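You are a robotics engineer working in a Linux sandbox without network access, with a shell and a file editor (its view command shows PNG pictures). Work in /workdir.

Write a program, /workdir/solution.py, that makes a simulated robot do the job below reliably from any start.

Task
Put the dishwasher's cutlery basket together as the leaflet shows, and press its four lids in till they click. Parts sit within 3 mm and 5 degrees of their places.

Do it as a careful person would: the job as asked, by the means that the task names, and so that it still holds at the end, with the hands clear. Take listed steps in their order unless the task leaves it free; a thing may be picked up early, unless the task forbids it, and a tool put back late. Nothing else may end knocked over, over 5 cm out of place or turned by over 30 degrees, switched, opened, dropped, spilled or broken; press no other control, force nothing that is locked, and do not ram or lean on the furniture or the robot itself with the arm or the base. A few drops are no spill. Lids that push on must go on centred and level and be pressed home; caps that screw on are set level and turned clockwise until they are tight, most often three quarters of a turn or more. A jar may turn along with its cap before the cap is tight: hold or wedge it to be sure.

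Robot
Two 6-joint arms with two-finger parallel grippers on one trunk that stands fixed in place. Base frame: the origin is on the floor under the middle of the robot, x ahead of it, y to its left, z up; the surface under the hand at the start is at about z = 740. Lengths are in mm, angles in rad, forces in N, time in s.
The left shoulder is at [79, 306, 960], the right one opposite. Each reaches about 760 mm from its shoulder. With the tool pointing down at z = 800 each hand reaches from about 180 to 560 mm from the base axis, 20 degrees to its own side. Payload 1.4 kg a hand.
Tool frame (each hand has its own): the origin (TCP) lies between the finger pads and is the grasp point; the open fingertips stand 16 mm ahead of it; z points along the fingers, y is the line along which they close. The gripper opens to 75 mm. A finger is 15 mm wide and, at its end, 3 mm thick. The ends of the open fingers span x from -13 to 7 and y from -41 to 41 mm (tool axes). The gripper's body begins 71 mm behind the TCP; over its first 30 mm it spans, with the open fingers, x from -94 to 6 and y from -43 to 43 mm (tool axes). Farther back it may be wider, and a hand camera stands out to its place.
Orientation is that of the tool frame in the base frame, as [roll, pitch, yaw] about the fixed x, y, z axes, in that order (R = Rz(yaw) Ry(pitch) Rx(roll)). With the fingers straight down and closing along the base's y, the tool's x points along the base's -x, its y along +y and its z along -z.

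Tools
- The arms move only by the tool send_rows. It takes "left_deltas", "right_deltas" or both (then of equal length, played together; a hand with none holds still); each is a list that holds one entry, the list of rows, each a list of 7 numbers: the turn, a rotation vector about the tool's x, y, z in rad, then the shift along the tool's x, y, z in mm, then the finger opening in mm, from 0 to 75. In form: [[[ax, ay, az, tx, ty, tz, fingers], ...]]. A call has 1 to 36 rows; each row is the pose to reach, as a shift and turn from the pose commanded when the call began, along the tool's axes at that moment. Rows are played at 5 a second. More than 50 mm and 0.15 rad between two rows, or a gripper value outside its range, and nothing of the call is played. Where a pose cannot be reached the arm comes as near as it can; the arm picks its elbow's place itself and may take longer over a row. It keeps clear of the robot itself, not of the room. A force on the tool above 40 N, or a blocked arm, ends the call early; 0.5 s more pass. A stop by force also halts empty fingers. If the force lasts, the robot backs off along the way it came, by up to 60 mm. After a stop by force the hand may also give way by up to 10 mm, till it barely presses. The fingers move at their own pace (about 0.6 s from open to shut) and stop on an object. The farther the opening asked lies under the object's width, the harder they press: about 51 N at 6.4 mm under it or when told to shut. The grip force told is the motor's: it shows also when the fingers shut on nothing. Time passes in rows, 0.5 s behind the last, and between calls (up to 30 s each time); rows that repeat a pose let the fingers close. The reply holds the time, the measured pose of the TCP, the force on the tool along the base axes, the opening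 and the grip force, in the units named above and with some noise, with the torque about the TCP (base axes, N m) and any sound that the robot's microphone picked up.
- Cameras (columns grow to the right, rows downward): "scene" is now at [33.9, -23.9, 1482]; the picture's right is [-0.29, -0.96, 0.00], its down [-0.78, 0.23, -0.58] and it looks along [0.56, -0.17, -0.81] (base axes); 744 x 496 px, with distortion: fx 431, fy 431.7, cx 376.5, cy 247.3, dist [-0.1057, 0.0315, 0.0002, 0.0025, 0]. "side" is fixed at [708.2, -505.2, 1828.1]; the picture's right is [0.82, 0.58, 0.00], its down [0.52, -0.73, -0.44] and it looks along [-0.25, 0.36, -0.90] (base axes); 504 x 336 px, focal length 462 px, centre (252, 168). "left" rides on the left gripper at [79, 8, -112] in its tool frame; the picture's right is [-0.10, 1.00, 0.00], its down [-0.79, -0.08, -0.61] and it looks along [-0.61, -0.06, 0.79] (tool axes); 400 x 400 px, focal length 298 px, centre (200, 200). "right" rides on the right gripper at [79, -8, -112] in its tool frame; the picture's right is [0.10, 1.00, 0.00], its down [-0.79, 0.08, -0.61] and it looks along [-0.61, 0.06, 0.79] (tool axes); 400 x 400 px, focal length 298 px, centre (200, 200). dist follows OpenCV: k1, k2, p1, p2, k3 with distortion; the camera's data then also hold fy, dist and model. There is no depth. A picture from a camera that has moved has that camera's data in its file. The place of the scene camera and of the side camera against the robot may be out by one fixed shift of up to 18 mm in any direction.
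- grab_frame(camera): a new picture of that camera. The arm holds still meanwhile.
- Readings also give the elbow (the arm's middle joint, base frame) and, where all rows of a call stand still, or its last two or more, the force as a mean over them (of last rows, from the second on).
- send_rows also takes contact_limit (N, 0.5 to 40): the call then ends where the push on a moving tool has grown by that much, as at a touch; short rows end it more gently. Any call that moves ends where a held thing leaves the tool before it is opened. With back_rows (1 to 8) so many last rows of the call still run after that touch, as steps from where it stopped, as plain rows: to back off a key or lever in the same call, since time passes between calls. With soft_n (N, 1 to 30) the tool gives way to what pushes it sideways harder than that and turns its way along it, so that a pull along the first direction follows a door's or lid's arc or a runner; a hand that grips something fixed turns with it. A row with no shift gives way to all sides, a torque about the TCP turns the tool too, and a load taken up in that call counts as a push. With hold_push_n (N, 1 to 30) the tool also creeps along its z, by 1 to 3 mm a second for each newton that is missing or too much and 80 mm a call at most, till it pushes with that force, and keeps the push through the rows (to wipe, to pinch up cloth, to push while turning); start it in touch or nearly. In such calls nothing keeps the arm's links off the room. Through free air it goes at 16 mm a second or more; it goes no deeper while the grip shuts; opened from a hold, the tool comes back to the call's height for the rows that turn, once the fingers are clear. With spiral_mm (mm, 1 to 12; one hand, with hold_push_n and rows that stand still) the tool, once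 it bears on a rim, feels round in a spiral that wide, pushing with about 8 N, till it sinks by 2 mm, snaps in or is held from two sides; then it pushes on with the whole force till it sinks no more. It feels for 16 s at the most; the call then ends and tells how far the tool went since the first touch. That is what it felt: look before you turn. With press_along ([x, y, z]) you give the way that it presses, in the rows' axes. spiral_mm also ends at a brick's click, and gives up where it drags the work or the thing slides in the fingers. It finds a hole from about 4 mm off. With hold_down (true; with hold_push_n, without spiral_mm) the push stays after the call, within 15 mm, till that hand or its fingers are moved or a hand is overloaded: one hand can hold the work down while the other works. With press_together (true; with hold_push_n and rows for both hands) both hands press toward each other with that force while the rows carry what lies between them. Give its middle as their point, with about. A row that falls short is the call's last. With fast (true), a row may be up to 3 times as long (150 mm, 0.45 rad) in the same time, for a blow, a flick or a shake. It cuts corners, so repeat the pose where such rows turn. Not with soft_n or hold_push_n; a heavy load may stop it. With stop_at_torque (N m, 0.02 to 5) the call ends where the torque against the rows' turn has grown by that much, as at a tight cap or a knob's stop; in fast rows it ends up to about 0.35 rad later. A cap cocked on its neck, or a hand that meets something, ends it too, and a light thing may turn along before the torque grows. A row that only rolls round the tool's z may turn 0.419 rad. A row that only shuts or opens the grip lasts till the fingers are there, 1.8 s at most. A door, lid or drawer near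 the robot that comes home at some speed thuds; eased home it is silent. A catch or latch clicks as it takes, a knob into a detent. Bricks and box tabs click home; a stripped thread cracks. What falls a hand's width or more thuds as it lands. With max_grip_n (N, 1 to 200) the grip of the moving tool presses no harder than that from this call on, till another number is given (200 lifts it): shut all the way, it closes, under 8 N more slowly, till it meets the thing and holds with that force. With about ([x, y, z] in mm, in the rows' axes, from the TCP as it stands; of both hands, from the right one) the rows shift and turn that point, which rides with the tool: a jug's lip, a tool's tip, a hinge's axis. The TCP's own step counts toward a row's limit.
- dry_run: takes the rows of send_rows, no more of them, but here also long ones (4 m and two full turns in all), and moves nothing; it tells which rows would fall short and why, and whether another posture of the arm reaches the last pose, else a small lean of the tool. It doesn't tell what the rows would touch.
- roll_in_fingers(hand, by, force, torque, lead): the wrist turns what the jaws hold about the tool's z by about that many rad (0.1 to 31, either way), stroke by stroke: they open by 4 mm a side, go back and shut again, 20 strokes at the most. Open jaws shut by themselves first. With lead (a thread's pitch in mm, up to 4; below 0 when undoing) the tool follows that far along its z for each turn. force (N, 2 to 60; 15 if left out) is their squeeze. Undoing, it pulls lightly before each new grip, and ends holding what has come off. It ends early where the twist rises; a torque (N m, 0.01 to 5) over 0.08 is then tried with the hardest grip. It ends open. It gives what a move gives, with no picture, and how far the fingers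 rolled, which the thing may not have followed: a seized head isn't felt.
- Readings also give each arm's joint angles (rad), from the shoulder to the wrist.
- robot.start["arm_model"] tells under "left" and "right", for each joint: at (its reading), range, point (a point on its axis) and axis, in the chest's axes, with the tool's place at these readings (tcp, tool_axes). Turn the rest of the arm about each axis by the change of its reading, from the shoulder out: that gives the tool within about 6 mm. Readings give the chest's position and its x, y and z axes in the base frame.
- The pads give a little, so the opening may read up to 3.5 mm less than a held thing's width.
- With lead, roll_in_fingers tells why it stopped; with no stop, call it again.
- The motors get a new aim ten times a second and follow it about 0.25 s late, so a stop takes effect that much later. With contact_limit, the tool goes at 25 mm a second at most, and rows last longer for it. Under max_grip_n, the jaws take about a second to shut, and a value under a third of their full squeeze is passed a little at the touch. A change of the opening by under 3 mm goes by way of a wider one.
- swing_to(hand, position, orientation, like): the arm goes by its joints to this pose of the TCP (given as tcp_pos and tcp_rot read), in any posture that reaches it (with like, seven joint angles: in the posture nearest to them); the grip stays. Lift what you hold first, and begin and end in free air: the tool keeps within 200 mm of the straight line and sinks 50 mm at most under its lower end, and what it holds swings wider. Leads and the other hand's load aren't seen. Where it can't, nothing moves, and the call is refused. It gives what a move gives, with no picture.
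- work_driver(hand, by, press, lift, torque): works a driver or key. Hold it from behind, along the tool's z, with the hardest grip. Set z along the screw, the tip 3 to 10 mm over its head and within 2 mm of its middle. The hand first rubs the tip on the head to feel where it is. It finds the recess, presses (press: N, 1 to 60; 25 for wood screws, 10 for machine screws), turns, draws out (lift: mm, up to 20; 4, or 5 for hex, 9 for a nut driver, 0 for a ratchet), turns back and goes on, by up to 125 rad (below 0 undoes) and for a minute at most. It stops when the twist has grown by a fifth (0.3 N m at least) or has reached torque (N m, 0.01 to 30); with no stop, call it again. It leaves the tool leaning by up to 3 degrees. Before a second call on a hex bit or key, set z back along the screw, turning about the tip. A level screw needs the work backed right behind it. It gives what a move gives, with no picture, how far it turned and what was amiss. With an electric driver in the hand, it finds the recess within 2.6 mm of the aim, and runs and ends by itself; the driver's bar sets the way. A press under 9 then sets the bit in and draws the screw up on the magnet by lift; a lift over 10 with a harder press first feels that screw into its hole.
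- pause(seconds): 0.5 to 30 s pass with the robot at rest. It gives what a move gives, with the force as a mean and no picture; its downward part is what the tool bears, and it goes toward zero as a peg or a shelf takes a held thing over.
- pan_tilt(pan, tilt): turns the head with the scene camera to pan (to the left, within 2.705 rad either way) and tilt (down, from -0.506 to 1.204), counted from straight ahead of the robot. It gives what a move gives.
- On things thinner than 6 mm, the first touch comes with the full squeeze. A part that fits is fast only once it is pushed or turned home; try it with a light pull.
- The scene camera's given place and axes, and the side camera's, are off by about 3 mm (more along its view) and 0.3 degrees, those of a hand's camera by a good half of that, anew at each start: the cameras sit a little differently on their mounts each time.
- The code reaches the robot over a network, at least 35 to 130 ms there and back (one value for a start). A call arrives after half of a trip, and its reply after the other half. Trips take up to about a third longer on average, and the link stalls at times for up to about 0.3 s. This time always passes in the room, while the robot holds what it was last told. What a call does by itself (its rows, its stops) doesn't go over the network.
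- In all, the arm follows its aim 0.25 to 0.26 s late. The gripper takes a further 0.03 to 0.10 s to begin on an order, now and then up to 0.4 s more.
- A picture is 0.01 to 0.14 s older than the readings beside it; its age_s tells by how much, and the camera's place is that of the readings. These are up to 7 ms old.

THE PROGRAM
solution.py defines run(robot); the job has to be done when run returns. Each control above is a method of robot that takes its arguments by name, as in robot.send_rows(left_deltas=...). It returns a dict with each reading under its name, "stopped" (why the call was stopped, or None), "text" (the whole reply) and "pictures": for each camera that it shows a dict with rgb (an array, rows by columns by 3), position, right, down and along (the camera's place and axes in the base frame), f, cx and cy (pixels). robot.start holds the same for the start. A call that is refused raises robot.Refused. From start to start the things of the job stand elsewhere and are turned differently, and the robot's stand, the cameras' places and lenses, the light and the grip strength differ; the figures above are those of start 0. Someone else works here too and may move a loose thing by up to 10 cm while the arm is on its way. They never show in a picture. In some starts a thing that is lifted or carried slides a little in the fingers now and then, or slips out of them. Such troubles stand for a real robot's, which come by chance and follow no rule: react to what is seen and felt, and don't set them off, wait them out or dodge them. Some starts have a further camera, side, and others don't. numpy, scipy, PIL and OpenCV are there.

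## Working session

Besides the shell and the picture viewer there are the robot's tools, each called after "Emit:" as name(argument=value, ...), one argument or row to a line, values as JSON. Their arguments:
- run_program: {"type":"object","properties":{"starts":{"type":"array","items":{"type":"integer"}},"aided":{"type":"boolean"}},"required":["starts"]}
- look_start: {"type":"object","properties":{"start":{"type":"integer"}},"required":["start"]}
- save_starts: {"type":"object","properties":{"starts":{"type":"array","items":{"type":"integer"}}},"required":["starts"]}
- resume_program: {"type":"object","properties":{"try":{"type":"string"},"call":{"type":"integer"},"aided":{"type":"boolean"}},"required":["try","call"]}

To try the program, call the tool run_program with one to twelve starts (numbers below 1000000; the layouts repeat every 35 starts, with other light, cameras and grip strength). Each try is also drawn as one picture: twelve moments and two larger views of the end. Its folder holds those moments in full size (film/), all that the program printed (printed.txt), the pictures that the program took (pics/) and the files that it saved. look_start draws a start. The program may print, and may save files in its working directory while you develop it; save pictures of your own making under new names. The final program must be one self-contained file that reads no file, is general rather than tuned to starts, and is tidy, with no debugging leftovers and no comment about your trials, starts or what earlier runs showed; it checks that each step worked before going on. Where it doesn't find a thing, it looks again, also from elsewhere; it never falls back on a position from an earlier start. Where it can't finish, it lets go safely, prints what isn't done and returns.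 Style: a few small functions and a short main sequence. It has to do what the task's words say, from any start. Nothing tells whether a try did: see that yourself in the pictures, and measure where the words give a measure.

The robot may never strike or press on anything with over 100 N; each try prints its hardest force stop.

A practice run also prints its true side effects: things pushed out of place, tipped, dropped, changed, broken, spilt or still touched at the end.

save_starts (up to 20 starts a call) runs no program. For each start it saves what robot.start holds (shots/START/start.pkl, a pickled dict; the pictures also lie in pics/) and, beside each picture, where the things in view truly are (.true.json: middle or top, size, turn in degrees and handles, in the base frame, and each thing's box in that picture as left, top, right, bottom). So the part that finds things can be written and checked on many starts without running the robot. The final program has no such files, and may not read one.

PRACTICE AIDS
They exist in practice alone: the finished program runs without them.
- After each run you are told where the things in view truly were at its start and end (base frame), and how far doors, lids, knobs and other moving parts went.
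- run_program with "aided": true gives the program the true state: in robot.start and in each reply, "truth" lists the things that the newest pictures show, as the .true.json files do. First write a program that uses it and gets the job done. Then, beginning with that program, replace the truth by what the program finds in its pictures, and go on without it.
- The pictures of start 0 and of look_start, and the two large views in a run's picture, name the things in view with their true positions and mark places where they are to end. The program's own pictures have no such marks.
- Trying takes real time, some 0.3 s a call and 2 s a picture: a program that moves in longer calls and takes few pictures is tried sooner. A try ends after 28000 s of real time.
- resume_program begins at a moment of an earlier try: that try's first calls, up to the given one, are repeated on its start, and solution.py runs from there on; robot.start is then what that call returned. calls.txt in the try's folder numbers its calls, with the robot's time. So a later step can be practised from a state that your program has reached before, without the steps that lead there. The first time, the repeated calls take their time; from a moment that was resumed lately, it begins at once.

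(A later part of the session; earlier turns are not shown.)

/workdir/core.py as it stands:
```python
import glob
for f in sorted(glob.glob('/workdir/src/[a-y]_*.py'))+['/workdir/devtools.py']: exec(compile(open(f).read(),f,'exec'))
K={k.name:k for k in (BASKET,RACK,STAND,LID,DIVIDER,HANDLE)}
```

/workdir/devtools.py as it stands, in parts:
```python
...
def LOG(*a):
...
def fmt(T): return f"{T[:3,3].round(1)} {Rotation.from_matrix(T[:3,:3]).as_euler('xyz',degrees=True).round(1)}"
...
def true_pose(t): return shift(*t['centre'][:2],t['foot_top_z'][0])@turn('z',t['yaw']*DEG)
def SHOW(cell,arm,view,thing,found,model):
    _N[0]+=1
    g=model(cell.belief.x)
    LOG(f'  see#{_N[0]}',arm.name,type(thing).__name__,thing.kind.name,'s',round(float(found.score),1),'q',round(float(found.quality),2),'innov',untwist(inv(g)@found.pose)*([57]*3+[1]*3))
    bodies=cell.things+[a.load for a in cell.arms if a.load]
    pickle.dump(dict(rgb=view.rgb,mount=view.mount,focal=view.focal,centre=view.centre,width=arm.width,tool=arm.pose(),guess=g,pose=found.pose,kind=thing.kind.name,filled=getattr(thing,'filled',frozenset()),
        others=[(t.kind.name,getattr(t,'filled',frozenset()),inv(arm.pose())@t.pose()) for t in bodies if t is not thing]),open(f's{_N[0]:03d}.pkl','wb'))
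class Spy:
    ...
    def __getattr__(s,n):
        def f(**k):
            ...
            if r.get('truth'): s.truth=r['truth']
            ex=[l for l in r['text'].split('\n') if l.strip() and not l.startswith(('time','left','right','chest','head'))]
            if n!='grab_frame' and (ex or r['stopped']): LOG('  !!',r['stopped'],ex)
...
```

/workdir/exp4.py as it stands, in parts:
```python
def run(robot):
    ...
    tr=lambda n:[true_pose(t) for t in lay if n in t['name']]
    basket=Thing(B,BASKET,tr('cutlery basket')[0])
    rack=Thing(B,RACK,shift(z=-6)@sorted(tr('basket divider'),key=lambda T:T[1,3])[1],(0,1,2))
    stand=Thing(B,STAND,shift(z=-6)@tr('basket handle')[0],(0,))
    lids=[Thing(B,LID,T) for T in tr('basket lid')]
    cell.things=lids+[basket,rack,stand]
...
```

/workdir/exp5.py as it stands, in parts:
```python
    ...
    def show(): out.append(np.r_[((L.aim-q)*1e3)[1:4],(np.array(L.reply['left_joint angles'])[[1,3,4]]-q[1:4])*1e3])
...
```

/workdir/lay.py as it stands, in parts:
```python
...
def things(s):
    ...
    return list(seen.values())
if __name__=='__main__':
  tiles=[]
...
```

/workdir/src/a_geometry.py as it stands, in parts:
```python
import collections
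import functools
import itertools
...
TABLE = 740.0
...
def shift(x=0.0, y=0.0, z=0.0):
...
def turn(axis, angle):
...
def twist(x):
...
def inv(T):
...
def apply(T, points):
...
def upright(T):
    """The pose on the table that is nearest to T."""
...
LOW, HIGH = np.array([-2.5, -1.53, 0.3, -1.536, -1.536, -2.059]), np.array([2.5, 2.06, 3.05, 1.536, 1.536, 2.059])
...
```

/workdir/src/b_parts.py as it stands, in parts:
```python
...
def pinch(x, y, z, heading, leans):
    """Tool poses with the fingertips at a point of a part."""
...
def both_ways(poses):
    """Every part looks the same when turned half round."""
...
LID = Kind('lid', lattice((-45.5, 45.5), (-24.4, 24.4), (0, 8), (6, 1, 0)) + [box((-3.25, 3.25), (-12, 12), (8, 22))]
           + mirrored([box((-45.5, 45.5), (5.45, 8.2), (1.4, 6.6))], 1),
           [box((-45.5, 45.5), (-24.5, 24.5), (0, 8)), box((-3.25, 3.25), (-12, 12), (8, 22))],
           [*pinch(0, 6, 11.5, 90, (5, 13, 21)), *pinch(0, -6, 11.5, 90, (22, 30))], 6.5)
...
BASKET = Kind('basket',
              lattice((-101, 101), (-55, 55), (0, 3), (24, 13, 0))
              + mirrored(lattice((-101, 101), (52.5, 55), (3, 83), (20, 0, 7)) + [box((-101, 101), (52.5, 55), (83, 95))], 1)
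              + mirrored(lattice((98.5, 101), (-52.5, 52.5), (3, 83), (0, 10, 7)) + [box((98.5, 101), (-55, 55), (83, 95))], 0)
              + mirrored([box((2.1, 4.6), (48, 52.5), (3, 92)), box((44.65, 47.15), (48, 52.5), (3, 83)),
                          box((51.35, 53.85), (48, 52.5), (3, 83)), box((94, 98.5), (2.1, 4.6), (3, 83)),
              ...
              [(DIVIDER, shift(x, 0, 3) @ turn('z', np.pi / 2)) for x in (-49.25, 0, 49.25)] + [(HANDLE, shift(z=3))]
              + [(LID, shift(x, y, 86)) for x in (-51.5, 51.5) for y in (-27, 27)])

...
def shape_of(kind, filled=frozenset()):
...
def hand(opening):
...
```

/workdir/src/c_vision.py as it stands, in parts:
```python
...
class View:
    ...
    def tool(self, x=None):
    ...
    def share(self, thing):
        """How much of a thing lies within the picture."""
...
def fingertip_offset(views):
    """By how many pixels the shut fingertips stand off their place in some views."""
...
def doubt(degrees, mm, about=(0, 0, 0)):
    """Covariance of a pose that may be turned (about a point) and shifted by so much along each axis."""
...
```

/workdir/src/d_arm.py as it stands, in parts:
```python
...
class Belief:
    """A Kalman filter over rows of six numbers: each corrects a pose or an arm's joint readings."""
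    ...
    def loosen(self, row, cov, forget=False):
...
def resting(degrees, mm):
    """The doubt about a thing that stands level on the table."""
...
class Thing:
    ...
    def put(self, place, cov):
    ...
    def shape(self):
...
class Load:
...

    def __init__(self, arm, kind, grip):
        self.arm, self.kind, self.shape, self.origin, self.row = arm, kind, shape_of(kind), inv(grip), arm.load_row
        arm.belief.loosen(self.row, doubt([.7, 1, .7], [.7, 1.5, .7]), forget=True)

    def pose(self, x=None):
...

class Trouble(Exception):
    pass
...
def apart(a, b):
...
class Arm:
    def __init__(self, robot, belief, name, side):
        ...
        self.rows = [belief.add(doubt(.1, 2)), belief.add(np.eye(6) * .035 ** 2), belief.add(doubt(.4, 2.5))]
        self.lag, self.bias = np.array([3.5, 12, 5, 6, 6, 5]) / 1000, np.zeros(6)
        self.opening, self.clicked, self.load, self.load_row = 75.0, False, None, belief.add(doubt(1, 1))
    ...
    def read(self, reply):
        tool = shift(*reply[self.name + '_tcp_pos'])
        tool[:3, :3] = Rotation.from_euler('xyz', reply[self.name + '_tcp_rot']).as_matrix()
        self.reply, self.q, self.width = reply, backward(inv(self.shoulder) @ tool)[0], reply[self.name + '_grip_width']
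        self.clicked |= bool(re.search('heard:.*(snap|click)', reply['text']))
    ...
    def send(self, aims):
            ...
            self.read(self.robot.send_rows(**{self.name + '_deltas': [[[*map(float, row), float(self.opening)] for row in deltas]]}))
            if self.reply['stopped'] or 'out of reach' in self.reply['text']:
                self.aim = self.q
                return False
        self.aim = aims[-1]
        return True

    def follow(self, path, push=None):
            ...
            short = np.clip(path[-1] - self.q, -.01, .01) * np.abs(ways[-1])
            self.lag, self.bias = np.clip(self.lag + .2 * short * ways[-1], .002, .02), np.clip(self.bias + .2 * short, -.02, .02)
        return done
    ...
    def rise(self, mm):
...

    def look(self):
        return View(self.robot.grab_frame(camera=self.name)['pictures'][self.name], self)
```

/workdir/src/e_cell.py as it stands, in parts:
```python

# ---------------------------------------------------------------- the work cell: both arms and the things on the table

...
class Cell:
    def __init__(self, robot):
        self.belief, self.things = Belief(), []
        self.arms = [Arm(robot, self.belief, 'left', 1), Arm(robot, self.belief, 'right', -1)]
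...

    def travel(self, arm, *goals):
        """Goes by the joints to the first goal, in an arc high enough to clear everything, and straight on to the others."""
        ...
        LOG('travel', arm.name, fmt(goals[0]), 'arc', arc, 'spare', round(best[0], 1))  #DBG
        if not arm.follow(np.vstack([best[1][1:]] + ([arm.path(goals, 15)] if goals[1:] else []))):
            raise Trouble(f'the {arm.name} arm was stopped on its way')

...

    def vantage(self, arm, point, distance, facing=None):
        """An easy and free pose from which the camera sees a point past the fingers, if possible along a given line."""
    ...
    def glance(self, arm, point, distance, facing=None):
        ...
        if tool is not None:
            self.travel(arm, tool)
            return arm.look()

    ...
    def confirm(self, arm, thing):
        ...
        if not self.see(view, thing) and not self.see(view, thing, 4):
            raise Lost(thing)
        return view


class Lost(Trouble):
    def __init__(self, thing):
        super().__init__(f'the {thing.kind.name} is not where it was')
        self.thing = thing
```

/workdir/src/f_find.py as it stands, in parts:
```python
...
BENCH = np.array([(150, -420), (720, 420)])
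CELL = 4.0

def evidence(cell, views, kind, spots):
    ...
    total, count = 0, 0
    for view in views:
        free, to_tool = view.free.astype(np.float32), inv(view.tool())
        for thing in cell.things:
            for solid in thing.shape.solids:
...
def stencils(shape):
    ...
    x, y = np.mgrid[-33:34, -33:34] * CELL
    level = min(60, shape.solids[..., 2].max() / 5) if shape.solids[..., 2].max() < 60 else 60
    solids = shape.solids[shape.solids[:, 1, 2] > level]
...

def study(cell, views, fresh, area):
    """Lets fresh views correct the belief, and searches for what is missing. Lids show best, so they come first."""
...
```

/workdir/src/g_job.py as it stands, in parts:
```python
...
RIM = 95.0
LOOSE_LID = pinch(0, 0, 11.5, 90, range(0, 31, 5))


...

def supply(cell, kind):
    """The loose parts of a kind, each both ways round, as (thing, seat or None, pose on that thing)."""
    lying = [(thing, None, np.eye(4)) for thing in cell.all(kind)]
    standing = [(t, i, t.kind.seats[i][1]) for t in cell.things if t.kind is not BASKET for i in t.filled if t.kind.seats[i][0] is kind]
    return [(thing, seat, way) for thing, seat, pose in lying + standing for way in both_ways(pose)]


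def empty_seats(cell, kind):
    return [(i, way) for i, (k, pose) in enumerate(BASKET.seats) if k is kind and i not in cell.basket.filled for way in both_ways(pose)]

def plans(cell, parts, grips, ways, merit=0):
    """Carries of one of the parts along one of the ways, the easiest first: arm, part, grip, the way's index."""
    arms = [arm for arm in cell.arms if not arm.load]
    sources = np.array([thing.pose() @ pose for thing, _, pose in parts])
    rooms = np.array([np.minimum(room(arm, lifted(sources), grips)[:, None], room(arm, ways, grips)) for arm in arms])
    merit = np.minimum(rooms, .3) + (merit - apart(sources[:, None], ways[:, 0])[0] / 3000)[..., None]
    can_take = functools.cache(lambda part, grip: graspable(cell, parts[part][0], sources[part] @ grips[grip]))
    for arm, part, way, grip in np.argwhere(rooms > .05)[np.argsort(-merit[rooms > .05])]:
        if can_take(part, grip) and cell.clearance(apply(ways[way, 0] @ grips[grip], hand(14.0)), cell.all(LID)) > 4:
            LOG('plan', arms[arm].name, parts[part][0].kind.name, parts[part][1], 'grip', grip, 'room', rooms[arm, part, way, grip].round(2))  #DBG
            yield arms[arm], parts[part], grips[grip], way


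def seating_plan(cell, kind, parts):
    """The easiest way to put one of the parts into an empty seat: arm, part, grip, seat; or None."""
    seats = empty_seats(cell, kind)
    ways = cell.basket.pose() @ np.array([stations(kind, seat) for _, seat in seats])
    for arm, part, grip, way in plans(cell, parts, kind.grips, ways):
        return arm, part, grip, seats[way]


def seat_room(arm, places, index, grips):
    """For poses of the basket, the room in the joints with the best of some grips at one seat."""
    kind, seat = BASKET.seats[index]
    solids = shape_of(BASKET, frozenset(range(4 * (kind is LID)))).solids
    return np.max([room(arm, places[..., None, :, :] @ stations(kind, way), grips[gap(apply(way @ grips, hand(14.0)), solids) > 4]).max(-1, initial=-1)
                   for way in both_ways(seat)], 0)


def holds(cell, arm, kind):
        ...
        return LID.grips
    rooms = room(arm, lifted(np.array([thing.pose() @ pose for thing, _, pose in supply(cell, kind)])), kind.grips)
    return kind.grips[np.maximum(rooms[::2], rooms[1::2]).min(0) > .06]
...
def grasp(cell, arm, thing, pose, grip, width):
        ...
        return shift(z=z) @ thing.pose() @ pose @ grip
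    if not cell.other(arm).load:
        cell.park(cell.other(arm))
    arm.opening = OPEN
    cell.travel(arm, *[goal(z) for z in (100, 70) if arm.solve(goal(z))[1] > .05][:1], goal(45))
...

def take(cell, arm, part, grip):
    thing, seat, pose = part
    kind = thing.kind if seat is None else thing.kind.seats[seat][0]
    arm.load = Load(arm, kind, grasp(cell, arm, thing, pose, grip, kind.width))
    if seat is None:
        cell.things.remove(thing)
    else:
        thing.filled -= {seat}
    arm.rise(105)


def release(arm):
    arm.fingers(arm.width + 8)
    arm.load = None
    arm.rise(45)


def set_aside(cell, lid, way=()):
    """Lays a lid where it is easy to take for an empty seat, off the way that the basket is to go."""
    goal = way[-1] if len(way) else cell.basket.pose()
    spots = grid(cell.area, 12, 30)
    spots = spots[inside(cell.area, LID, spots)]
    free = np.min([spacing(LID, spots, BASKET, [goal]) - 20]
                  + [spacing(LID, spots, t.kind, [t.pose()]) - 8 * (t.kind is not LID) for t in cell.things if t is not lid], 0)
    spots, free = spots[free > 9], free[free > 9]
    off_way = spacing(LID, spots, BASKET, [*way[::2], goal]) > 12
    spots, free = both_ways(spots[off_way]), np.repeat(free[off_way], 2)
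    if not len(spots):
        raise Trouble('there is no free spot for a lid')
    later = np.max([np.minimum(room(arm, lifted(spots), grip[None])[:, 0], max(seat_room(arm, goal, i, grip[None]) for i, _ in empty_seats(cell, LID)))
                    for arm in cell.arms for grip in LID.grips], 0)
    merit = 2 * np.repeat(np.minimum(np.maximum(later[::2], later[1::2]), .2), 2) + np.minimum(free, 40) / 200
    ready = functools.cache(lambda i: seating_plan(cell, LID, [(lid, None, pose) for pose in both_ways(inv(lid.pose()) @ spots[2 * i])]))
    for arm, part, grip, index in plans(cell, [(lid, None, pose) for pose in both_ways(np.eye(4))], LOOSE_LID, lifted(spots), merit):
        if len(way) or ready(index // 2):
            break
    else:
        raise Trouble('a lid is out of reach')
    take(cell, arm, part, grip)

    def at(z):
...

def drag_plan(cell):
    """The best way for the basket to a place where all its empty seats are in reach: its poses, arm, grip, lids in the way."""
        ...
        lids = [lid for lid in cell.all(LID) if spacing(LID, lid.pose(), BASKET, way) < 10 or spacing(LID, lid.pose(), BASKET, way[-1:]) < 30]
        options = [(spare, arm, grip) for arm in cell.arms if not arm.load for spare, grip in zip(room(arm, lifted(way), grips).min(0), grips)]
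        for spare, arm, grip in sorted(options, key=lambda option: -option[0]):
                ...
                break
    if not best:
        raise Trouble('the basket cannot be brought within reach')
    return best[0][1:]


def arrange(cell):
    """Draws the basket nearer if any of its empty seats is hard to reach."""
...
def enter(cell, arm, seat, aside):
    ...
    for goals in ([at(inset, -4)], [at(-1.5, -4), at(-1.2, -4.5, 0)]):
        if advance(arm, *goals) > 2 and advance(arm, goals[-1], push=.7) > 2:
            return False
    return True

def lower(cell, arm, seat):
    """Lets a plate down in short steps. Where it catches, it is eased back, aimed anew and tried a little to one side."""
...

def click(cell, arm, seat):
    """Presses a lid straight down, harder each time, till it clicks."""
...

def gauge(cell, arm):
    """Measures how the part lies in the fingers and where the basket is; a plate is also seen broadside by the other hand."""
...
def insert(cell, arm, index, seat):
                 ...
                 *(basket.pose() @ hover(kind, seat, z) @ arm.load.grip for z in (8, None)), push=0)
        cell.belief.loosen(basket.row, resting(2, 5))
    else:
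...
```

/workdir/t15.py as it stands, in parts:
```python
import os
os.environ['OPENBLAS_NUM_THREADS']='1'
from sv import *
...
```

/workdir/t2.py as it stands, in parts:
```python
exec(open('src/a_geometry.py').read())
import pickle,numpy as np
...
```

```bash
cd /workdir && python3 - <<'E'
def sub(f,*pairs):
    s=open(f).read()
    for a,b in pairs:
        assert a in s,(f,a)
        s=s.replace(a,b)
    open(f,'w').write(s)
def cut(f,a,b,new):
    s=open(f).read();i=s.index(a);j=s.index(b,i) if b else len(s)
    open(f,'w').write(s[:i]+new+s[j:])
sub('src/b_parts.py',("shift(x, y, 86)","shift(x, y, 87)"))
sub('src/d_arm.py',
("np.array([3.5, 12, 5, 6, 6, 5]) / 1000, np.zeros(6)","np.array([3.3, 12.5, 7, 5, 6.3, 5]) / 1000, np.array([0, -1, -3, 0, 0, 0]) / 1000"),
("self.lag + .2 * short * ways[-1], .002, .02), np.clip(self.bias + .2 * short,","self.lag + .1 * short * ways[-1], .002, .02), np.clip(self.bias + .1 * short,"),
('''    def __init__(self, arm, kind, grip):
        self.arm, self.kind, self.shape, self.origin, self.row = arm, kind, shape_of(kind), inv(grip), arm.load_row
        arm.belief.loosen(self.row, doubt([.7, 1, .7], [.7, 1.5, .7]), forget=True)
''','''    def __init__(self, arm, part, grip):
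        self.arm, self.part, self.kind, self.shape = arm, part, part.kind, shape_of(part.kind)
        self.origin, self.row, self.tries = inv(grip), arm.load_row, 0
        arm.belief.loosen(self.row, doubt([.4, 1, .4], [.7, .3, .7]), forget=True)
'''),
('''            if self.reply['stopped'] or 'out of reach' in self.reply['text']:
                self.aim = self.q
                return False
        self.aim = aims[-1]
        return True
''','''            cut_short = bool(self.reply['stopped']) or 'out of reach' in self.reply['text']
            self.aim = self.q if cut_short else aims[-1]
            if self.load and self.width < EMPTY:
                raise Trouble(f'the {self.load.kind.name} slipped out of the {self.name} hand')
            if cut_short:
                return False
        return True
'''),
("class Trouble(Exception):","EMPTY = .9  # mm: fingers nearer together than this hold nothing\n\n\nclass Trouble(Exception):"),
('''    def look(self):''','''    def align(self, views):
        """Corrects the camera's place on the hand by where the shut fingertips show."""
        self.mount[:3, 3] -= self.mount[:3, :2] @ fingertip_offset(views) * apply(inv(self.mount), (5.7, 0, 16))[2] / views[0].focal

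    def look(self):'''))
sub('src/e_cell.py',
("        self.belief, self.things = Belief(), []","        self.belief, self.things, self.area = Belief(), [], None"),
("            raise Lost(thing)\n        return view\n",'''            self.lose(thing)
        return view

    def lose(self, thing):
        self.things.remove(thing)
        self.missing.append(thing)
        raise Trouble(f'the {thing.kind.name} is not where it was')
'''),
("    def vantage(self, arm, point, distance, facing=None):","    def vantage(self, arm, point, distance, facing):"),
('''        if not arm.follow(np.vstack([best[1][1:]] + ([arm.path(goals, 15)] if goals[1:] else []))):
''','''        if not arm.follow(np.vstack([best[1][1:]] + ([arm.path(goals, 15)] if goals[1:] else []))) and not roughly:
'''),("def travel(self, arm, *goals):","def travel(self, arm, *goals, roughly=False):"),
("            self.travel(arm, tool)\n","            self.travel(arm, tool, roughly=True)\n"))
cut('src/e_cell.py','\n\nclass Lost',None,'')
open('src/f_find.py','a').write('''

def survey(cell):
    """Looks where a lost thing was last seen, then over the whole bench and again from elsewhere, till everything is found."""
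    views, rounds = [], [([[(x, y * arm.side) for x, y in sweep] for arm in cell.arms], BENCH) for sweep in SWEEPS]
    if cell.area is not None:
        last = cell.missing[0].pose()[:2, 3]
        rounds.insert(0, ([[last, last + (-60, 60 * arm.side)] for arm in cell.arms], last + [[-150], [150]]))
    for points, area in rounds:
        for arm, aims in zip(cell.arms, points):
            if not arm.load:
                cell.park(cell.other(arm))
                fresh = [view for aim in aims if (view := cell.glance(arm, (*aim, TABLE), 400))]
                if len(fresh) > 2:
                    arm.align(fresh)
                views += fresh
                study(cell, fresh, area)
        for thing in [thing for thing in cell.missing if thing.kind is not LID]:
            if views and locate(cell, views, thing, area):
                study(cell, [view for view in views if view.share(thing) > .6], area)
        if not cell.missing:
            return
    raise Trouble(f'the {cell.missing[0].kind.name} was not found')
''')
cut('src/f_find.py','def study(','def survey','''def study(cell, views, area):
    """Lets the known things in some views correct the belief, and searches each view for missing lids."""
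    for view in views:
        cell.belief.loosen(view.arm.rows[1], np.eye(6) * .003 ** 2)
        for thing in cell.things:
            if view.share(thing) > .6:
                cell.see(view, thing, 3)
        all(locate(cell, [view], thing, area) for thing in list(cell.missing) if thing.kind is LID)


''')
sub('src/f_find.py',("CELL = 4.0","SWEEPS = [(310, 200), (400, 100), (550, 190), (520, 0)], [(260, 90), (400, 310), (600, 100), (470, 170)]\nCELL = 4.0"),
("min(60, shape.solids[..., 2].max() / 5) if shape.solids[..., 2].max() < 60 else 60","60 if shape.solids[..., 2].max() > 60 else 4"),
("study(cell, [view for view in views if view.share(thing) > .6], area)","for view in views:\n                    if view.share(thing) > .6:\n                        cell.see(view, thing)"),
("        if not cell.missing:\n            return\n","""        if not cell.missing:
            corners = np.vstack([footprint(thing.kind, thing.pose()) for thing in cell.things])[:, :2]
            cell.area = np.array([corners.min(0), corners.max(0)]) if cell.area is None else cell.area
            return
"""))
J='src/g_job.py'
sub(J,("LOOSE_LID = pinch(0, 0, 11.5, 90, range(0, 31, 5))","LOOSE_LID = pinch(0, 0, 11.5, 90, range(0, 31, 5))\nPart = collections.namedtuple('Part', 'kind thing seat pose')  # a loose lid, or a plate in a seat of a thing, at a pose on that thing"))
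cut(J,'def supply(','def empty_seats','''def supply(cell, kind):
    """The parts of a kind that are still to be put in, each both ways round."""
    lying = [(thing, None, np.eye(4)) for thing in cell.all(kind)]
    standing = [(t, i, t.kind.seats[i][1]) for t in cell.things if t.kind is not BASKET for i in t.filled if t.kind.seats[i][0] is kind]
    return [Part(kind, thing, seat, way) for thing, seat, pose in lying + standing for way in both_ways(pose)]


''')
cut(J,'def plans(','def seat_room','''def plans(cell, parts, grips, ways, merit=0):
    """Carries of one of the parts along one of the ways, the easiest first: arm, part, grip, the way's index."""
    sources = np.array([part.thing.pose() @ part.pose for part in parts])
    rooms = np.array([np.minimum(room(arm, lifted(sources), grips)[:, None], room(arm, ways, grips)) for arm in cell.arms])
    merit = np.minimum(rooms, .3) + (merit - apart(sources[:, None], ways[:, 0])[0] / 3000)[..., None]
    can_take = functools.cache(lambda part, grip: graspable(cell, parts[part].thing, sources[part] @ grips[grip]))
    for arm, part, way, grip in np.argwhere(rooms > .05)[np.argsort(-merit[rooms > .05])]:
        if can_take(part, grip) and cell.clearance(apply(ways[way, 0] @ grips[grip], hand(14.0)), cell.all(LID)) > 4:
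            LOG('plan', cell.arms[arm].name, parts[part].kind.name, parts[part].seat, 'grip', grip, 'room', rooms[arm, part, way, grip].round(2))  #DBG
            yield cell.arms[arm], parts[part], grips[grip], way


def seat_ways(cell, kind):
    return cell.basket.pose() @ np.array([stations(kind, seat) for _, seat in empty_seats(cell, kind)])


def seating_plan(cell, parts):
    """The easiest way to bring one of some like parts to an empty seat: arm, part, grip, way; or None."""
    return next(plans(cell, parts, parts[0].kind.grips, seat_ways(cell, parts[0].kind)), None)


def seat_for(cell, arm):
    """The empty seat that is easiest to reach with a part as it is held; or None."""
    ways, grip = seat_ways(cell, arm.load.kind), arm.load.grip
    rooms = room(arm, ways, grip[None])[:, 0] - (cell.clearance(apply(ways[:, 0] @ grip, hand(14.0)), cell.all(LID)) < 2)
    return empty_seats(cell, arm.load.kind)[np.argmax(rooms)] if rooms.max() > .02 else None


''')
sub(J,("np.array([thing.pose() @ pose for thing, _, pose in supply(cell, kind)])","np.array([part.thing.pose() @ part.pose for part in supply(cell, kind)])"),
('''    if not cell.other(arm).load:
        cell.park(cell.other(arm))
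''','''    cell.park(cell.other(arm))
'''),("        raise Lost(thing)\n","        cell.lose(thing)\n"),
("for arm in cell.arms if not arm.load for spare","for arm in cell.arms for spare"))
cut(J,'def take(','def drag_plan','''def take(cell, arm, part, grip):
    arm.load = Load(arm, part, grasp(cell, arm, part.thing, part.pose, grip, part.kind.width))
    if part.seat is None:
        cell.things.remove(part.thing)
    else:
        part.thing.filled -= {part.seat}
    arm.rise(105)


def release(arm):
    arm.load = None
    arm.fingers(arm.width + 8)
    arm.rise(45)


def free_spots(cell, lid, way):
    """Places for a lid, each both ways round, that are off the way that the basket is to go; and the room about them."""
    spots = grid(cell.area, 12, 30)
    spots = spots[inside(cell.area, LID, spots)]
    free = np.min([spacing(LID, spots, BASKET, way[-1:]) - 20]
                  + [spacing(LID, spots, t.kind, [t.pose()]) - 8 * (t.kind is not LID) for t in cell.things if t is not lid], 0)
    spots, free = spots[free > 9], free[free > 9]
    off_way = spacing(LID, spots, BASKET, way[::-2]) > 12
    if not off_way.any():
        raise Trouble('there is no free spot for a lid')
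    return both_ways(spots[off_way]), np.repeat(np.minimum(free[off_way], 40), 2)


def lay_down(cell, arm, spot):
    lid = arm.load.part.thing
    cell.travel(arm, spot @ shift(z=50) @ arm.load.grip)
    gauge(cell, arm)
    arm.settle(spot @ shift(z=10) @ arm.load.grip, 2)
    arm.line(spot @ shift(z=-2) @ arm.load.grip, step=4, push=0)
    LOG('aside', fmt(spot), fmt(arm.load.pose()))  #DBG
    lid.put(spot, resting(2, 3))
    cell.things.append(lid)
    release(arm)
    cell.confirm(arm, lid)


def set_aside(cell, lid, way):
    """Lays a lid where it is easy to take for an empty seat, off the way (a row of poses) that the basket is to go."""
    spots, free = free_spots(cell, lid, way)
    later = np.max([np.minimum(room(arm, lifted(spots), grip[None])[:, 0], max(seat_room(arm, way[-1], i, grip[None]) for i, _ in empty_seats(cell, LID)))
                    for arm in cell.arms for grip in LID.grips], 0)
    merit = 2 * np.repeat(np.minimum(np.maximum(later[::2], later[1::2]), .2), 2) + free / 200

    def lying(place):
        return [Part(LID, lid, None, pose) for pose in both_ways(inv(lid.pose()) @ place)]
    ready = functools.cache(lambda i: seating_plan(cell, lying(spots[2 * i])))
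    for arm, part, grip, index in plans(cell, lying(lid.pose()), LOOSE_LID, lifted(spots), merit):
        if len(way) > 1 or ready(index // 2):
            take(cell, arm, part, grip)
            return lay_down(cell, arm, spots[index])
    raise Trouble('a lid is out of reach')


def put_back(cell, arm):
    """Lays a held lid on a free spot, or stands a held plate where it came from."""
    kind, thing, seat, pose = arm.load.part
    if kind is LID:
        spots, free = free_spots(cell, thing, cell.basket.pose()[None])
        return lay_down(cell, arm, spots[np.argmax(np.minimum(room(arm, lifted(spots), arm.load.grip[None])[:, 0], .2) + free / 400)])
    cell.travel(arm, thing.pose() @ pose @ shift(z=95) @ arm.load.grip)
    gauge(cell, arm)
    arm.line(thing.pose() @ pose @ shift(z=22) @ arm.load.grip)
    lower(cell, arm, thing, pose)
    thing.filled |= {seat}
    release(arm)


''')
sub(J,('''    if not best:
        raise Trouble('the basket cannot be brought within reach')
    return best[0][1:]
''','''    return best[0][1:] if best else None
'''))
cut(J,'def arrange(','# -------','''def draw_basket(cell, way, arm, grip, lids):
    """Clears the basket's way of lids and draws it along by its wall."""
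    basket = cell.basket
    LOG('drag', arm.name, fmt(basket.pose()), '->', fmt(way[-1]), 'lids', len(lids), 'ease', ease(cell, way[-1:]))  #DBG
    for lid in lids:
        set_aside(cell, lid, way)
    grip = grasp(cell, arm, basket, np.eye(4), grip, BASKET.width)
    arm.line(*(shift(z=2) @ way @ grip), way[-1] @ grip, step=10, push=0)
    arm.line(way[-1] @ grip, push=0)
    basket.put(upright(arm.pose() @ inv(grip)), resting(3, 5))
    release(arm)
    cell.confirm(arm, basket)


''')
sub(J,('''        if advance(arm, *goals) > 2 and advance(arm, goals[-1], push=.7) > 2:
''','''        if advance(arm, *goals) > 2 and all(advance(arm, goals[-1], push=push) > 2 for push in (.7, 1.4)):
'''))
cut(J,'def lower(','def click','''def lower(cell, arm, thing, seat):
    """Lets a plate down in short steps. Where it catches, it is eased back, aimed anew and tried a little to one side."""
    def height():
        return (inv(thing.pose() @ seat) @ arm.load.pose())[2, 3]
    for aside in (0, 0, 1.2, -1.2, 2.2, -2.2):
        cell.belief.loosen(thing.row, resting(1, 2))
        cell.confirm(arm, thing)
        place, push = thing.pose() @ seat @ shift(y=aside), 0
        advance(arm, place @ shift(z=height()))
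        while push < 3 and (start := height()) > 1.5:
            short = advance(arm, place @ shift(z=max(start - (6 if start > 76 or push > 1 else 10), -1.5)), step=5, push=push)
            push = np.clip(push + .3 * short, 0, 2.9) if start - height() > 2 else push + 1.4
        if height() < 6:
            return True
        advance(arm, place @ shift(z=height() + 5))
    return False


''')
cut(J,'def gauge(',None,'''def gauge(cell, arm, view=None):
    """Measures how a part lies in the fingers now: a lid by the hand's own camera, a plate broadside by the other hand's."""
    load, helper = arm.load, cell.other(arm)
    cell.belief.loosen(load.row, doubt([.1, 4, .1], [2.5, .1, 3]))
    if load.kind is LID:
        cell.see(view or arm.look(), load, 4)
    else:
        for distance in (280, 350):
            if view := cell.glance(helper, apply(load.pose(), (0, 0, 10)), distance, load.pose()[:3, 1]):
                study(cell, [view], BENCH)
                if cell.see(view, load, 4):
                    break
        cell.park(helper)
    LOG('gauge', cell.belief.x[load.row] * ([57] * 3 + [1] * 3), 'width', arm.width)  #DBG


def withdraw(cell, arm, basket, seat):
    kind, place = arm.load.kind, basket.pose() @ seat
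    clear = place @ shift(z=max((inv(place) @ arm.load.pose())[2, 3], RIM + 8 - seat[2, 3]))
    arm.line(*(pose @ arm.load.grip for pose in (clear, basket.pose() @ hover(kind, seat, 8), basket.pose() @ hover(kind, seat))), push=0)
    cell.belief.loosen(basket.row, resting(2, 5))


def insert(cell, arm, index, seat):
    """One try at putting the held part into a seat of the basket."""
    load, basket, home = arm.load, cell.basket, False
    cell.travel(arm, basket.pose() @ hover(load.kind, seat) @ load.grip)
    gauge(cell, arm, cell.confirm(arm, basket))
    load.tries += 1
    try:
        home = (enter(cell, arm, seat, (0, 0, 1, -1)[load.tries - 1])
                and (click(cell, arm, seat) if load.kind is LID else lower(cell, arm, basket, seat)))
    finally:
        if not home and arm.width > EMPTY:
            LOG('RETRY')  #DBG
            withdraw(cell, arm, basket, seat)
    if home:
        basket.filled |= {index}
        LOG('===== done', load.kind.name, index)  #DBG
        release(arm)
        cell.belief.loosen(basket.row, resting(1, 3))
        cell.confirm(arm, basket)
''')
sub(J,("def withdraw(cell, arm, basket, seat):","def withdraw(arm, basket, seat):"),("withdraw(cell, arm, basket, seat)","withdraw(arm, basket, seat)"),("    cell.belief.loosen(basket.row, resting(2, 5))","    arm.belief.loosen(basket.row, resting(2, 5))"))
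open('src/h_main.py','w').write('''

# ---------------------------------------------------------------- the job

def still_due(cell):
    """The kinds of the parts that the basket still lacks, in the leaflet's order."""
    basket = next(thing for thing in cell.things + cell.missing if thing.kind is BASKET)
    return [kind for index, (kind, _) in enumerate(BASKET.seats) if index not in basket.filled]


def fetch(cell, kind):
    """Takes the next part up, or first brings the basket or a lid to where the arms can work with it."""
    parts, basket = supply(cell, kind), cell.basket.pose()[None]
    if not parts:
        raise Trouble(f'no {kind.name} is left to take')
    if ease(cell, basket)[0] < .07 and (plan := drag_plan(cell)):
        draw_basket(cell, *plan)
    elif plan := seating_plan(cell, parts):
        take(cell, *plan[:3])
    elif kind is LID:
        set_aside(cell, parts[0].thing, basket)
    else:
        raise Trouble(f'no hand can bring a {kind.name} to its seat')


def step(cell):
    """Does whatever is due next."""
    arm = next((arm for arm in cell.arms if arm.load), None)
    if cell.missing:
        survey(cell)
    elif arm is None:
        fetch(cell, still_due(cell)[0])
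    elif arm.load.tries < 4 and (seat := seat_for(cell, arm)):
        insert(cell, arm, *seat)
    else:
        put_back(cell, arm)


def back_off(cell):
    """After a mishap: notes what has slipped out, lets go of what is held by mistake and lifts the hands clear."""
    for arm in cell.arms:
        if arm.load and arm.width < EMPTY:
            if arm.load.kind is LID:
                arm.load.part.thing.put(upright(arm.load.pose()), resting(10, 30))
                cell.missing.append(arm.load.part.thing)
            arm.load = None
        if not arm.load and arm.width > EMPTY and not arm.opening:
            arm.fingers(OPEN)
        height = (arm.load or arm).pose()[2, 3] - TABLE
        if height < 150:
            arm.rise(160 - height)


def finish(cell):
    """Leaves both hands empty and clear."""
    for arm in cell.arms:
        with contextlib.suppress(Trouble):
            if arm.load and not cell.missing:
                put_back(cell, arm)
        with contextlib.suppress(Trouble):
            if arm.load:
                arm.line(shift(z=TABLE + 3 - arm.load.pose()[2, 3]) @ arm.pose(), push=0)
                release(arm)
            cell.park(arm)


def run(robot):
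    cell, troubles = Cell(robot), 0
    for _ in range(80):
        if troubles > 12 or not still_due(cell):
            break
        try:
            step(cell)
        except (Trouble, robot.Refused) as trouble:
            print('trouble:', trouble)
            LOG('TROUBLE', trouble)  #DBG
            troubles += 1
            with contextlib.suppress(Trouble):
                back_off(cell)
    finish(cell)
    due = still_due(cell)
    print('not put in: ' + ', '.join(kind.name for kind in due) if due else 'the basket is put together')
''')
sub('src/a_geometry.py',("import functools","import contextlib\nimport functools"))
open('exp4.py','w').write('''_run=run
def run(robot):
    try: _run(Spy(robot))
    except Exception as e:
        LOG(traceback.format_exc());print('CRASH',repr(e))
    print(round(time.time()-_T0),'s')
''')
sub('devtools.py',("    _N[0]+=1\n","    _N[0]+=1\n"),("width=arm.width,tool=arm.pose()","width=arm.width,tool=view.tool()"),("inv(arm.pose())@t.pose()","inv(view.tool())@t.pose()"),
("if l.strip() and not l.startswith(('time','left','right','chest','head'))","if l.strip() and (not l.startswith(('time','left','right','chest','head')) or 'out of reach' in l)"))
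E
cat > fake.py <<'E'
import os
os.environ['OPENBLAS_NUM_THREADS']='1'
from core import *
import core,sys,json,re
from lay import things
class Fake:
    class Refused(Exception): pass
    def __init__(s,n):
        s.start=pickle.load(open(f'/workdir/shots/{n}/start.pkl','rb'));s.r=dict(s.start);s.rows=0;s.w=3
    def send_rows(s,**k):
        for key,v in k.items():
            h=key.split('_')[0];row=v[0][-1];s.rows+=len(v[0])
            T=shift(*s.r[h+'_tcp_pos']);T[:3,:3]=Rotation.from_euler('xyz',s.r[h+'_tcp_rot']).as_matrix()
            T=T@twist(row[:6]);s.r[h+'_tcp_pos']=T[:3,3];s.r[h+'_tcp_rot']=Rotation.from_matrix(T[:3,:3]).as_euler('xyz');s.r[h+'_grip_width']=max(row[6],s.w)
        s.r['stopped']=None;s.r["text"]="heard: click";return dict(s.r)
lines=[]
def _log(*a):
    lines.append(" ".join(map(str,a)))
    if len(lines)>9000: raise RuntimeError("loop")
core.LOG=_log;core.print=lambda *a:lines.append('P '+' '.join(map(str,a)))
core.Cell.see=lambda *a:True
core.study=lambda *a:None
core.Arm.look=lambda s:1
_g=core.grasp
def g(cell,arm,thing,pose,grip,width):
    arm.robot.w=width;return _g(cell,arm,thing,pose,grip,width)
core.grasp=g
_Cell=Cell
def setup(n,seed=0):
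    robot=Fake(n);cell=_Cell(robot)
    for a in cell.arms: a.follow=(lambda a:lambda path,push=None:a.send(np.clip(path,LOW+.03,HIGH-.03)))(a)
    lay=things(n);tr=lambda n:[true_pose(t) for t in lay if n in t['name']]
    rng=np.random.default_rng(seed*100+n);off=shift(*rng.normal(size=2)*8*(seed>0))
    for t,T in zip(cell.missing,tr('cutlery basket')+[shift(z=-6)@sorted(tr('basket divider'),key=lambda T:T[1,3])[1],shift(z=-6)@tr('basket handle')[0]]+tr('basket lid')): t.put(off@T,resting(1,1))
    if seed:
        for a in cell.arms: cell.belief.x[a.rows[1]]=rng.normal(size=6)*.03
    cell.things,cell.missing=cell.missing,[]
    pts=np.vstack([footprint(t.kind,t.pose()) for t in cell.things])[:,:2];cell.area=np.array([pts.min(0),pts.max(0)])
    if seed>1:
        t=cell.things[rng.integers(7) if rng.random()<.6 else 0];old=t.pose()
        for _ in range(50):
            a=rng.uniform(0,6.28);T=shift(*rng.uniform(30,100)*np.array([np.cos(a),np.sin(a)]))@old@turn('z',rng.normal()*.2)
            if inside(cell.area+[[-15],[15]],t.kind,T) and min(min(spacing(t.kind,T,o.kind,[o.pose()]),spacing(o.kind,o.pose(),t.kind,[T])) for o in cell.things if o is not t)>15: t.put(T,resting(1,1));lines.append('P moved '+t.kind.name);break
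    return robot,cell
if __name__=='__main__':
  seed=int(sys.argv[1])
  for n in (list(map(int,sys.argv[2:])) or range(35)):
    lines.clear();robot,cell=setup(n,seed);t=time.time();core.Cell=lambda r:cell
    try: core.run(robot)
    except Exception as e: print(n,traceback.format_exc()[-600:]);break
    sp=[float(l.split()[-1]) for l in lines if l.startswith('travel')]
    P=[l[2:] for l in lines if l.startswith('P ')];P=sorted(set(P),key=P.index)
    print(n,[p for p in P if 'together' not in p] or 'ok',f'{time.time()-t:.0f}s',[l.split()[1][0]+' %s,%s,%s>%s,%s,%s n%s e%s'%tuple(re.findall(r'-?[0-9]+[.]?[0-9]*',l)[i].rstrip('.') for i in (0,1,5,6,7,11,12,13)) for l in lines if l.startswith('drag ')],'aside',sum(l.startswith('aside') for l in lines),'rooms',min([float(l.split()[-1]) for l in lines if l.startswith('plan')] or [0]),'spare',min(sp or [0]),flush=True)
    open(f'/tmp/fake{n}.log','w').write('\n'.join(lines))
E
cat > fk.sh <<'E'
(python3 fake.py $1 $(seq 0 17) > /tmp/f1 2>&1 & python3 fake.py $1 $(seq 18 34) > /tmp/f2 2>&1; wait; cat /tmp/f1 /tmp/f2 | tr -s ' ' | cut -c1-200)
E
./build.sh devtools.py exp4.py; python3 fake.py 0 0 5 19
```

```text
0 ok 2s ['r 560,-107,-95>430,-130,-120 n2 e0.21'] aside 2 rooms 0.21 spare -1.3
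5 ok 2s ['r 565,-23,-3>460,5,0 n2 e0.19'] aside 3 rooms 0.19 spare -7.1
19 ['trouble: a lid is out of reach', 'not put in: lid'] 3s ['l 417,-144,-178>415,-115,-165 n0 e0.13'] aside 0 rooms 0.32 spare -0.5
```

```bash
cd /workdir && ls && wc -l src/*.py && cat build.sh && cat exp4.py && cat devtools.py
```

```text
__pycache__
build.sh
cl.py
core.py
dev.py
devtools.py
ex.py
exp1.py
exp2.py
exp3.py
exp4.py
exp5.py
fake.py
fk.sh
geo.py
kin.py
lay.py
lg.sh
mont.py
old
pics
runs
shapes.py
shots
solution.py
src
start0
sv.py
t1.py
t10.py
t11.py
t12.py
t13.py
t14.py
t15.py
t16.py
t17.py
t18.py
t2.py
t3.py
t4.py
t5.py
t6.py
t7.py
t8.py
t9.py
truth.json
up.py
v
vis.py
   87 src/a_geometry.py
  135 src/b_parts.py
  174 src/c_vision.py
  192 src/d_arm.py
  109 src/e_cell.py
  103 src/f_find.py
  364 src/g_job.py
   82 src/h_main.py
 1246 total
#!/bin/bash
# usage: build.sh [extra files]
cd /workdir; cat src/[a-z]_*.py "$@" > solution.py; python3 -m py_compile solution.py
_run=run
def run(robot):
    try: _run(Spy(robot))
    except Exception as e:
        LOG(traceback.format_exc());print('CRASH',repr(e))
    print(round(time.time()-_T0),'s')


# appended to development builds only
import pickle,time,traceback
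np.set_printoptions(precision=2,suppress=True,linewidth=200)
_T0=time.time();_LOG=[None];_N=[0];_ROBOT=[None];_NC=[0]
def LOG(*a):
    if _LOG[0] is None: _LOG[0]=open('log.txt','w')
    print(f'[{time.time()-_T0:4.0f} c{_NC[0]}]',*a,file=_LOG[0],flush=True)
def fmt(T): return f"{T[:3,3].round(1)} {Rotation.from_matrix(T[:3,:3]).as_euler('xyz',degrees=True).round(1)}"
def draw(v,items,k=2,gain=.7,mask=False,others=()):
    im=cv2.resize((255*(v.rgb/255.)**gain).astype(np.uint8),None,fx=k,fy=k,interpolation=cv2.INTER_CUBIC)
    if mask:
        m=cv2.resize(v.free,None,fx=k,fy=k,interpolation=cv2.INTER_NEAREST); im[...,0][m==0]=np.minimum(im[...,0][m==0].astype(int)+50,255)
    for i,(sh,T) in enumerate(items):
        uv=((v.project(apply(T,sh.points[v.visible(sh,T,items[:i]+items[i+1:]+list(others))]))+.5)*k).astype(int)
        for dx,dy in itertools.product(range(1+int(k>3)*2),repeat=2): im[np.clip(uv[:,1]+dy-(k>3),0,im.shape[0]-1),np.clip(uv[:,0]+dx-(k>3),0,im.shape[1]-1)]=[(0,255,0),(255,0,0),(255,255,0),(0,255,255),(255,0,255)][i%5]
    return im[:int(305*k)]
def save(f,im): cv2.imwrite(f,im[...,::-1])
def true_pose(t): return shift(*t['centre'][:2],t['foot_top_z'][0])@turn('z',t['yaw']*DEG)
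def SHOW(cell,arm,view,thing,found,model):
    _N[0]+=1
    g=model(cell.belief.x)
    LOG(f'  see#{_N[0]}',arm.name,type(thing).__name__,thing.kind.name,'s',round(float(found.score),1),'q',round(float(found.quality),2),'innov',untwist(inv(g)@found.pose)*([57]*3+[1]*3))
    bodies=cell.things+[a.load for a in cell.arms if a.load]
    pickle.dump(dict(rgb=view.rgb,mount=view.mount,focal=view.focal,centre=view.centre,width=arm.width,tool=view.tool(),guess=g,pose=found.pose,kind=thing.kind.name,filled=getattr(thing,'filled',frozenset()),
        others=[(t.kind.name,getattr(t,'filled',frozenset()),inv(view.tool())@t.pose()) for t in bodies if t is not thing]),open(f's{_N[0]:03d}.pkl','wb'))
class Spy:
    def __init__(s,r): s.r=r;s.start=r.start;s.Refused=r.Refused;s.truth=r.start.get('truth')
    def __getattr__(s,n):
        def f(**k):
            _NC[0]+=1
            r=getattr(s.r,n)(**k)
            if r.get('truth'): s.truth=r['truth']
            ex=[l for l in r['text'].split('\n') if l.strip() and (not l.startswith(('time','left','right','chest','head')) or 'out of reach' in l)]
            if n!='grab_frame' and (ex or r['stopped']): LOG('  !!',r['stopped'],ex)
            return r
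        return f
def JOINTS(*a):
    with open('joints.pkl','ab') as f: pickle.dump(a,f)
```

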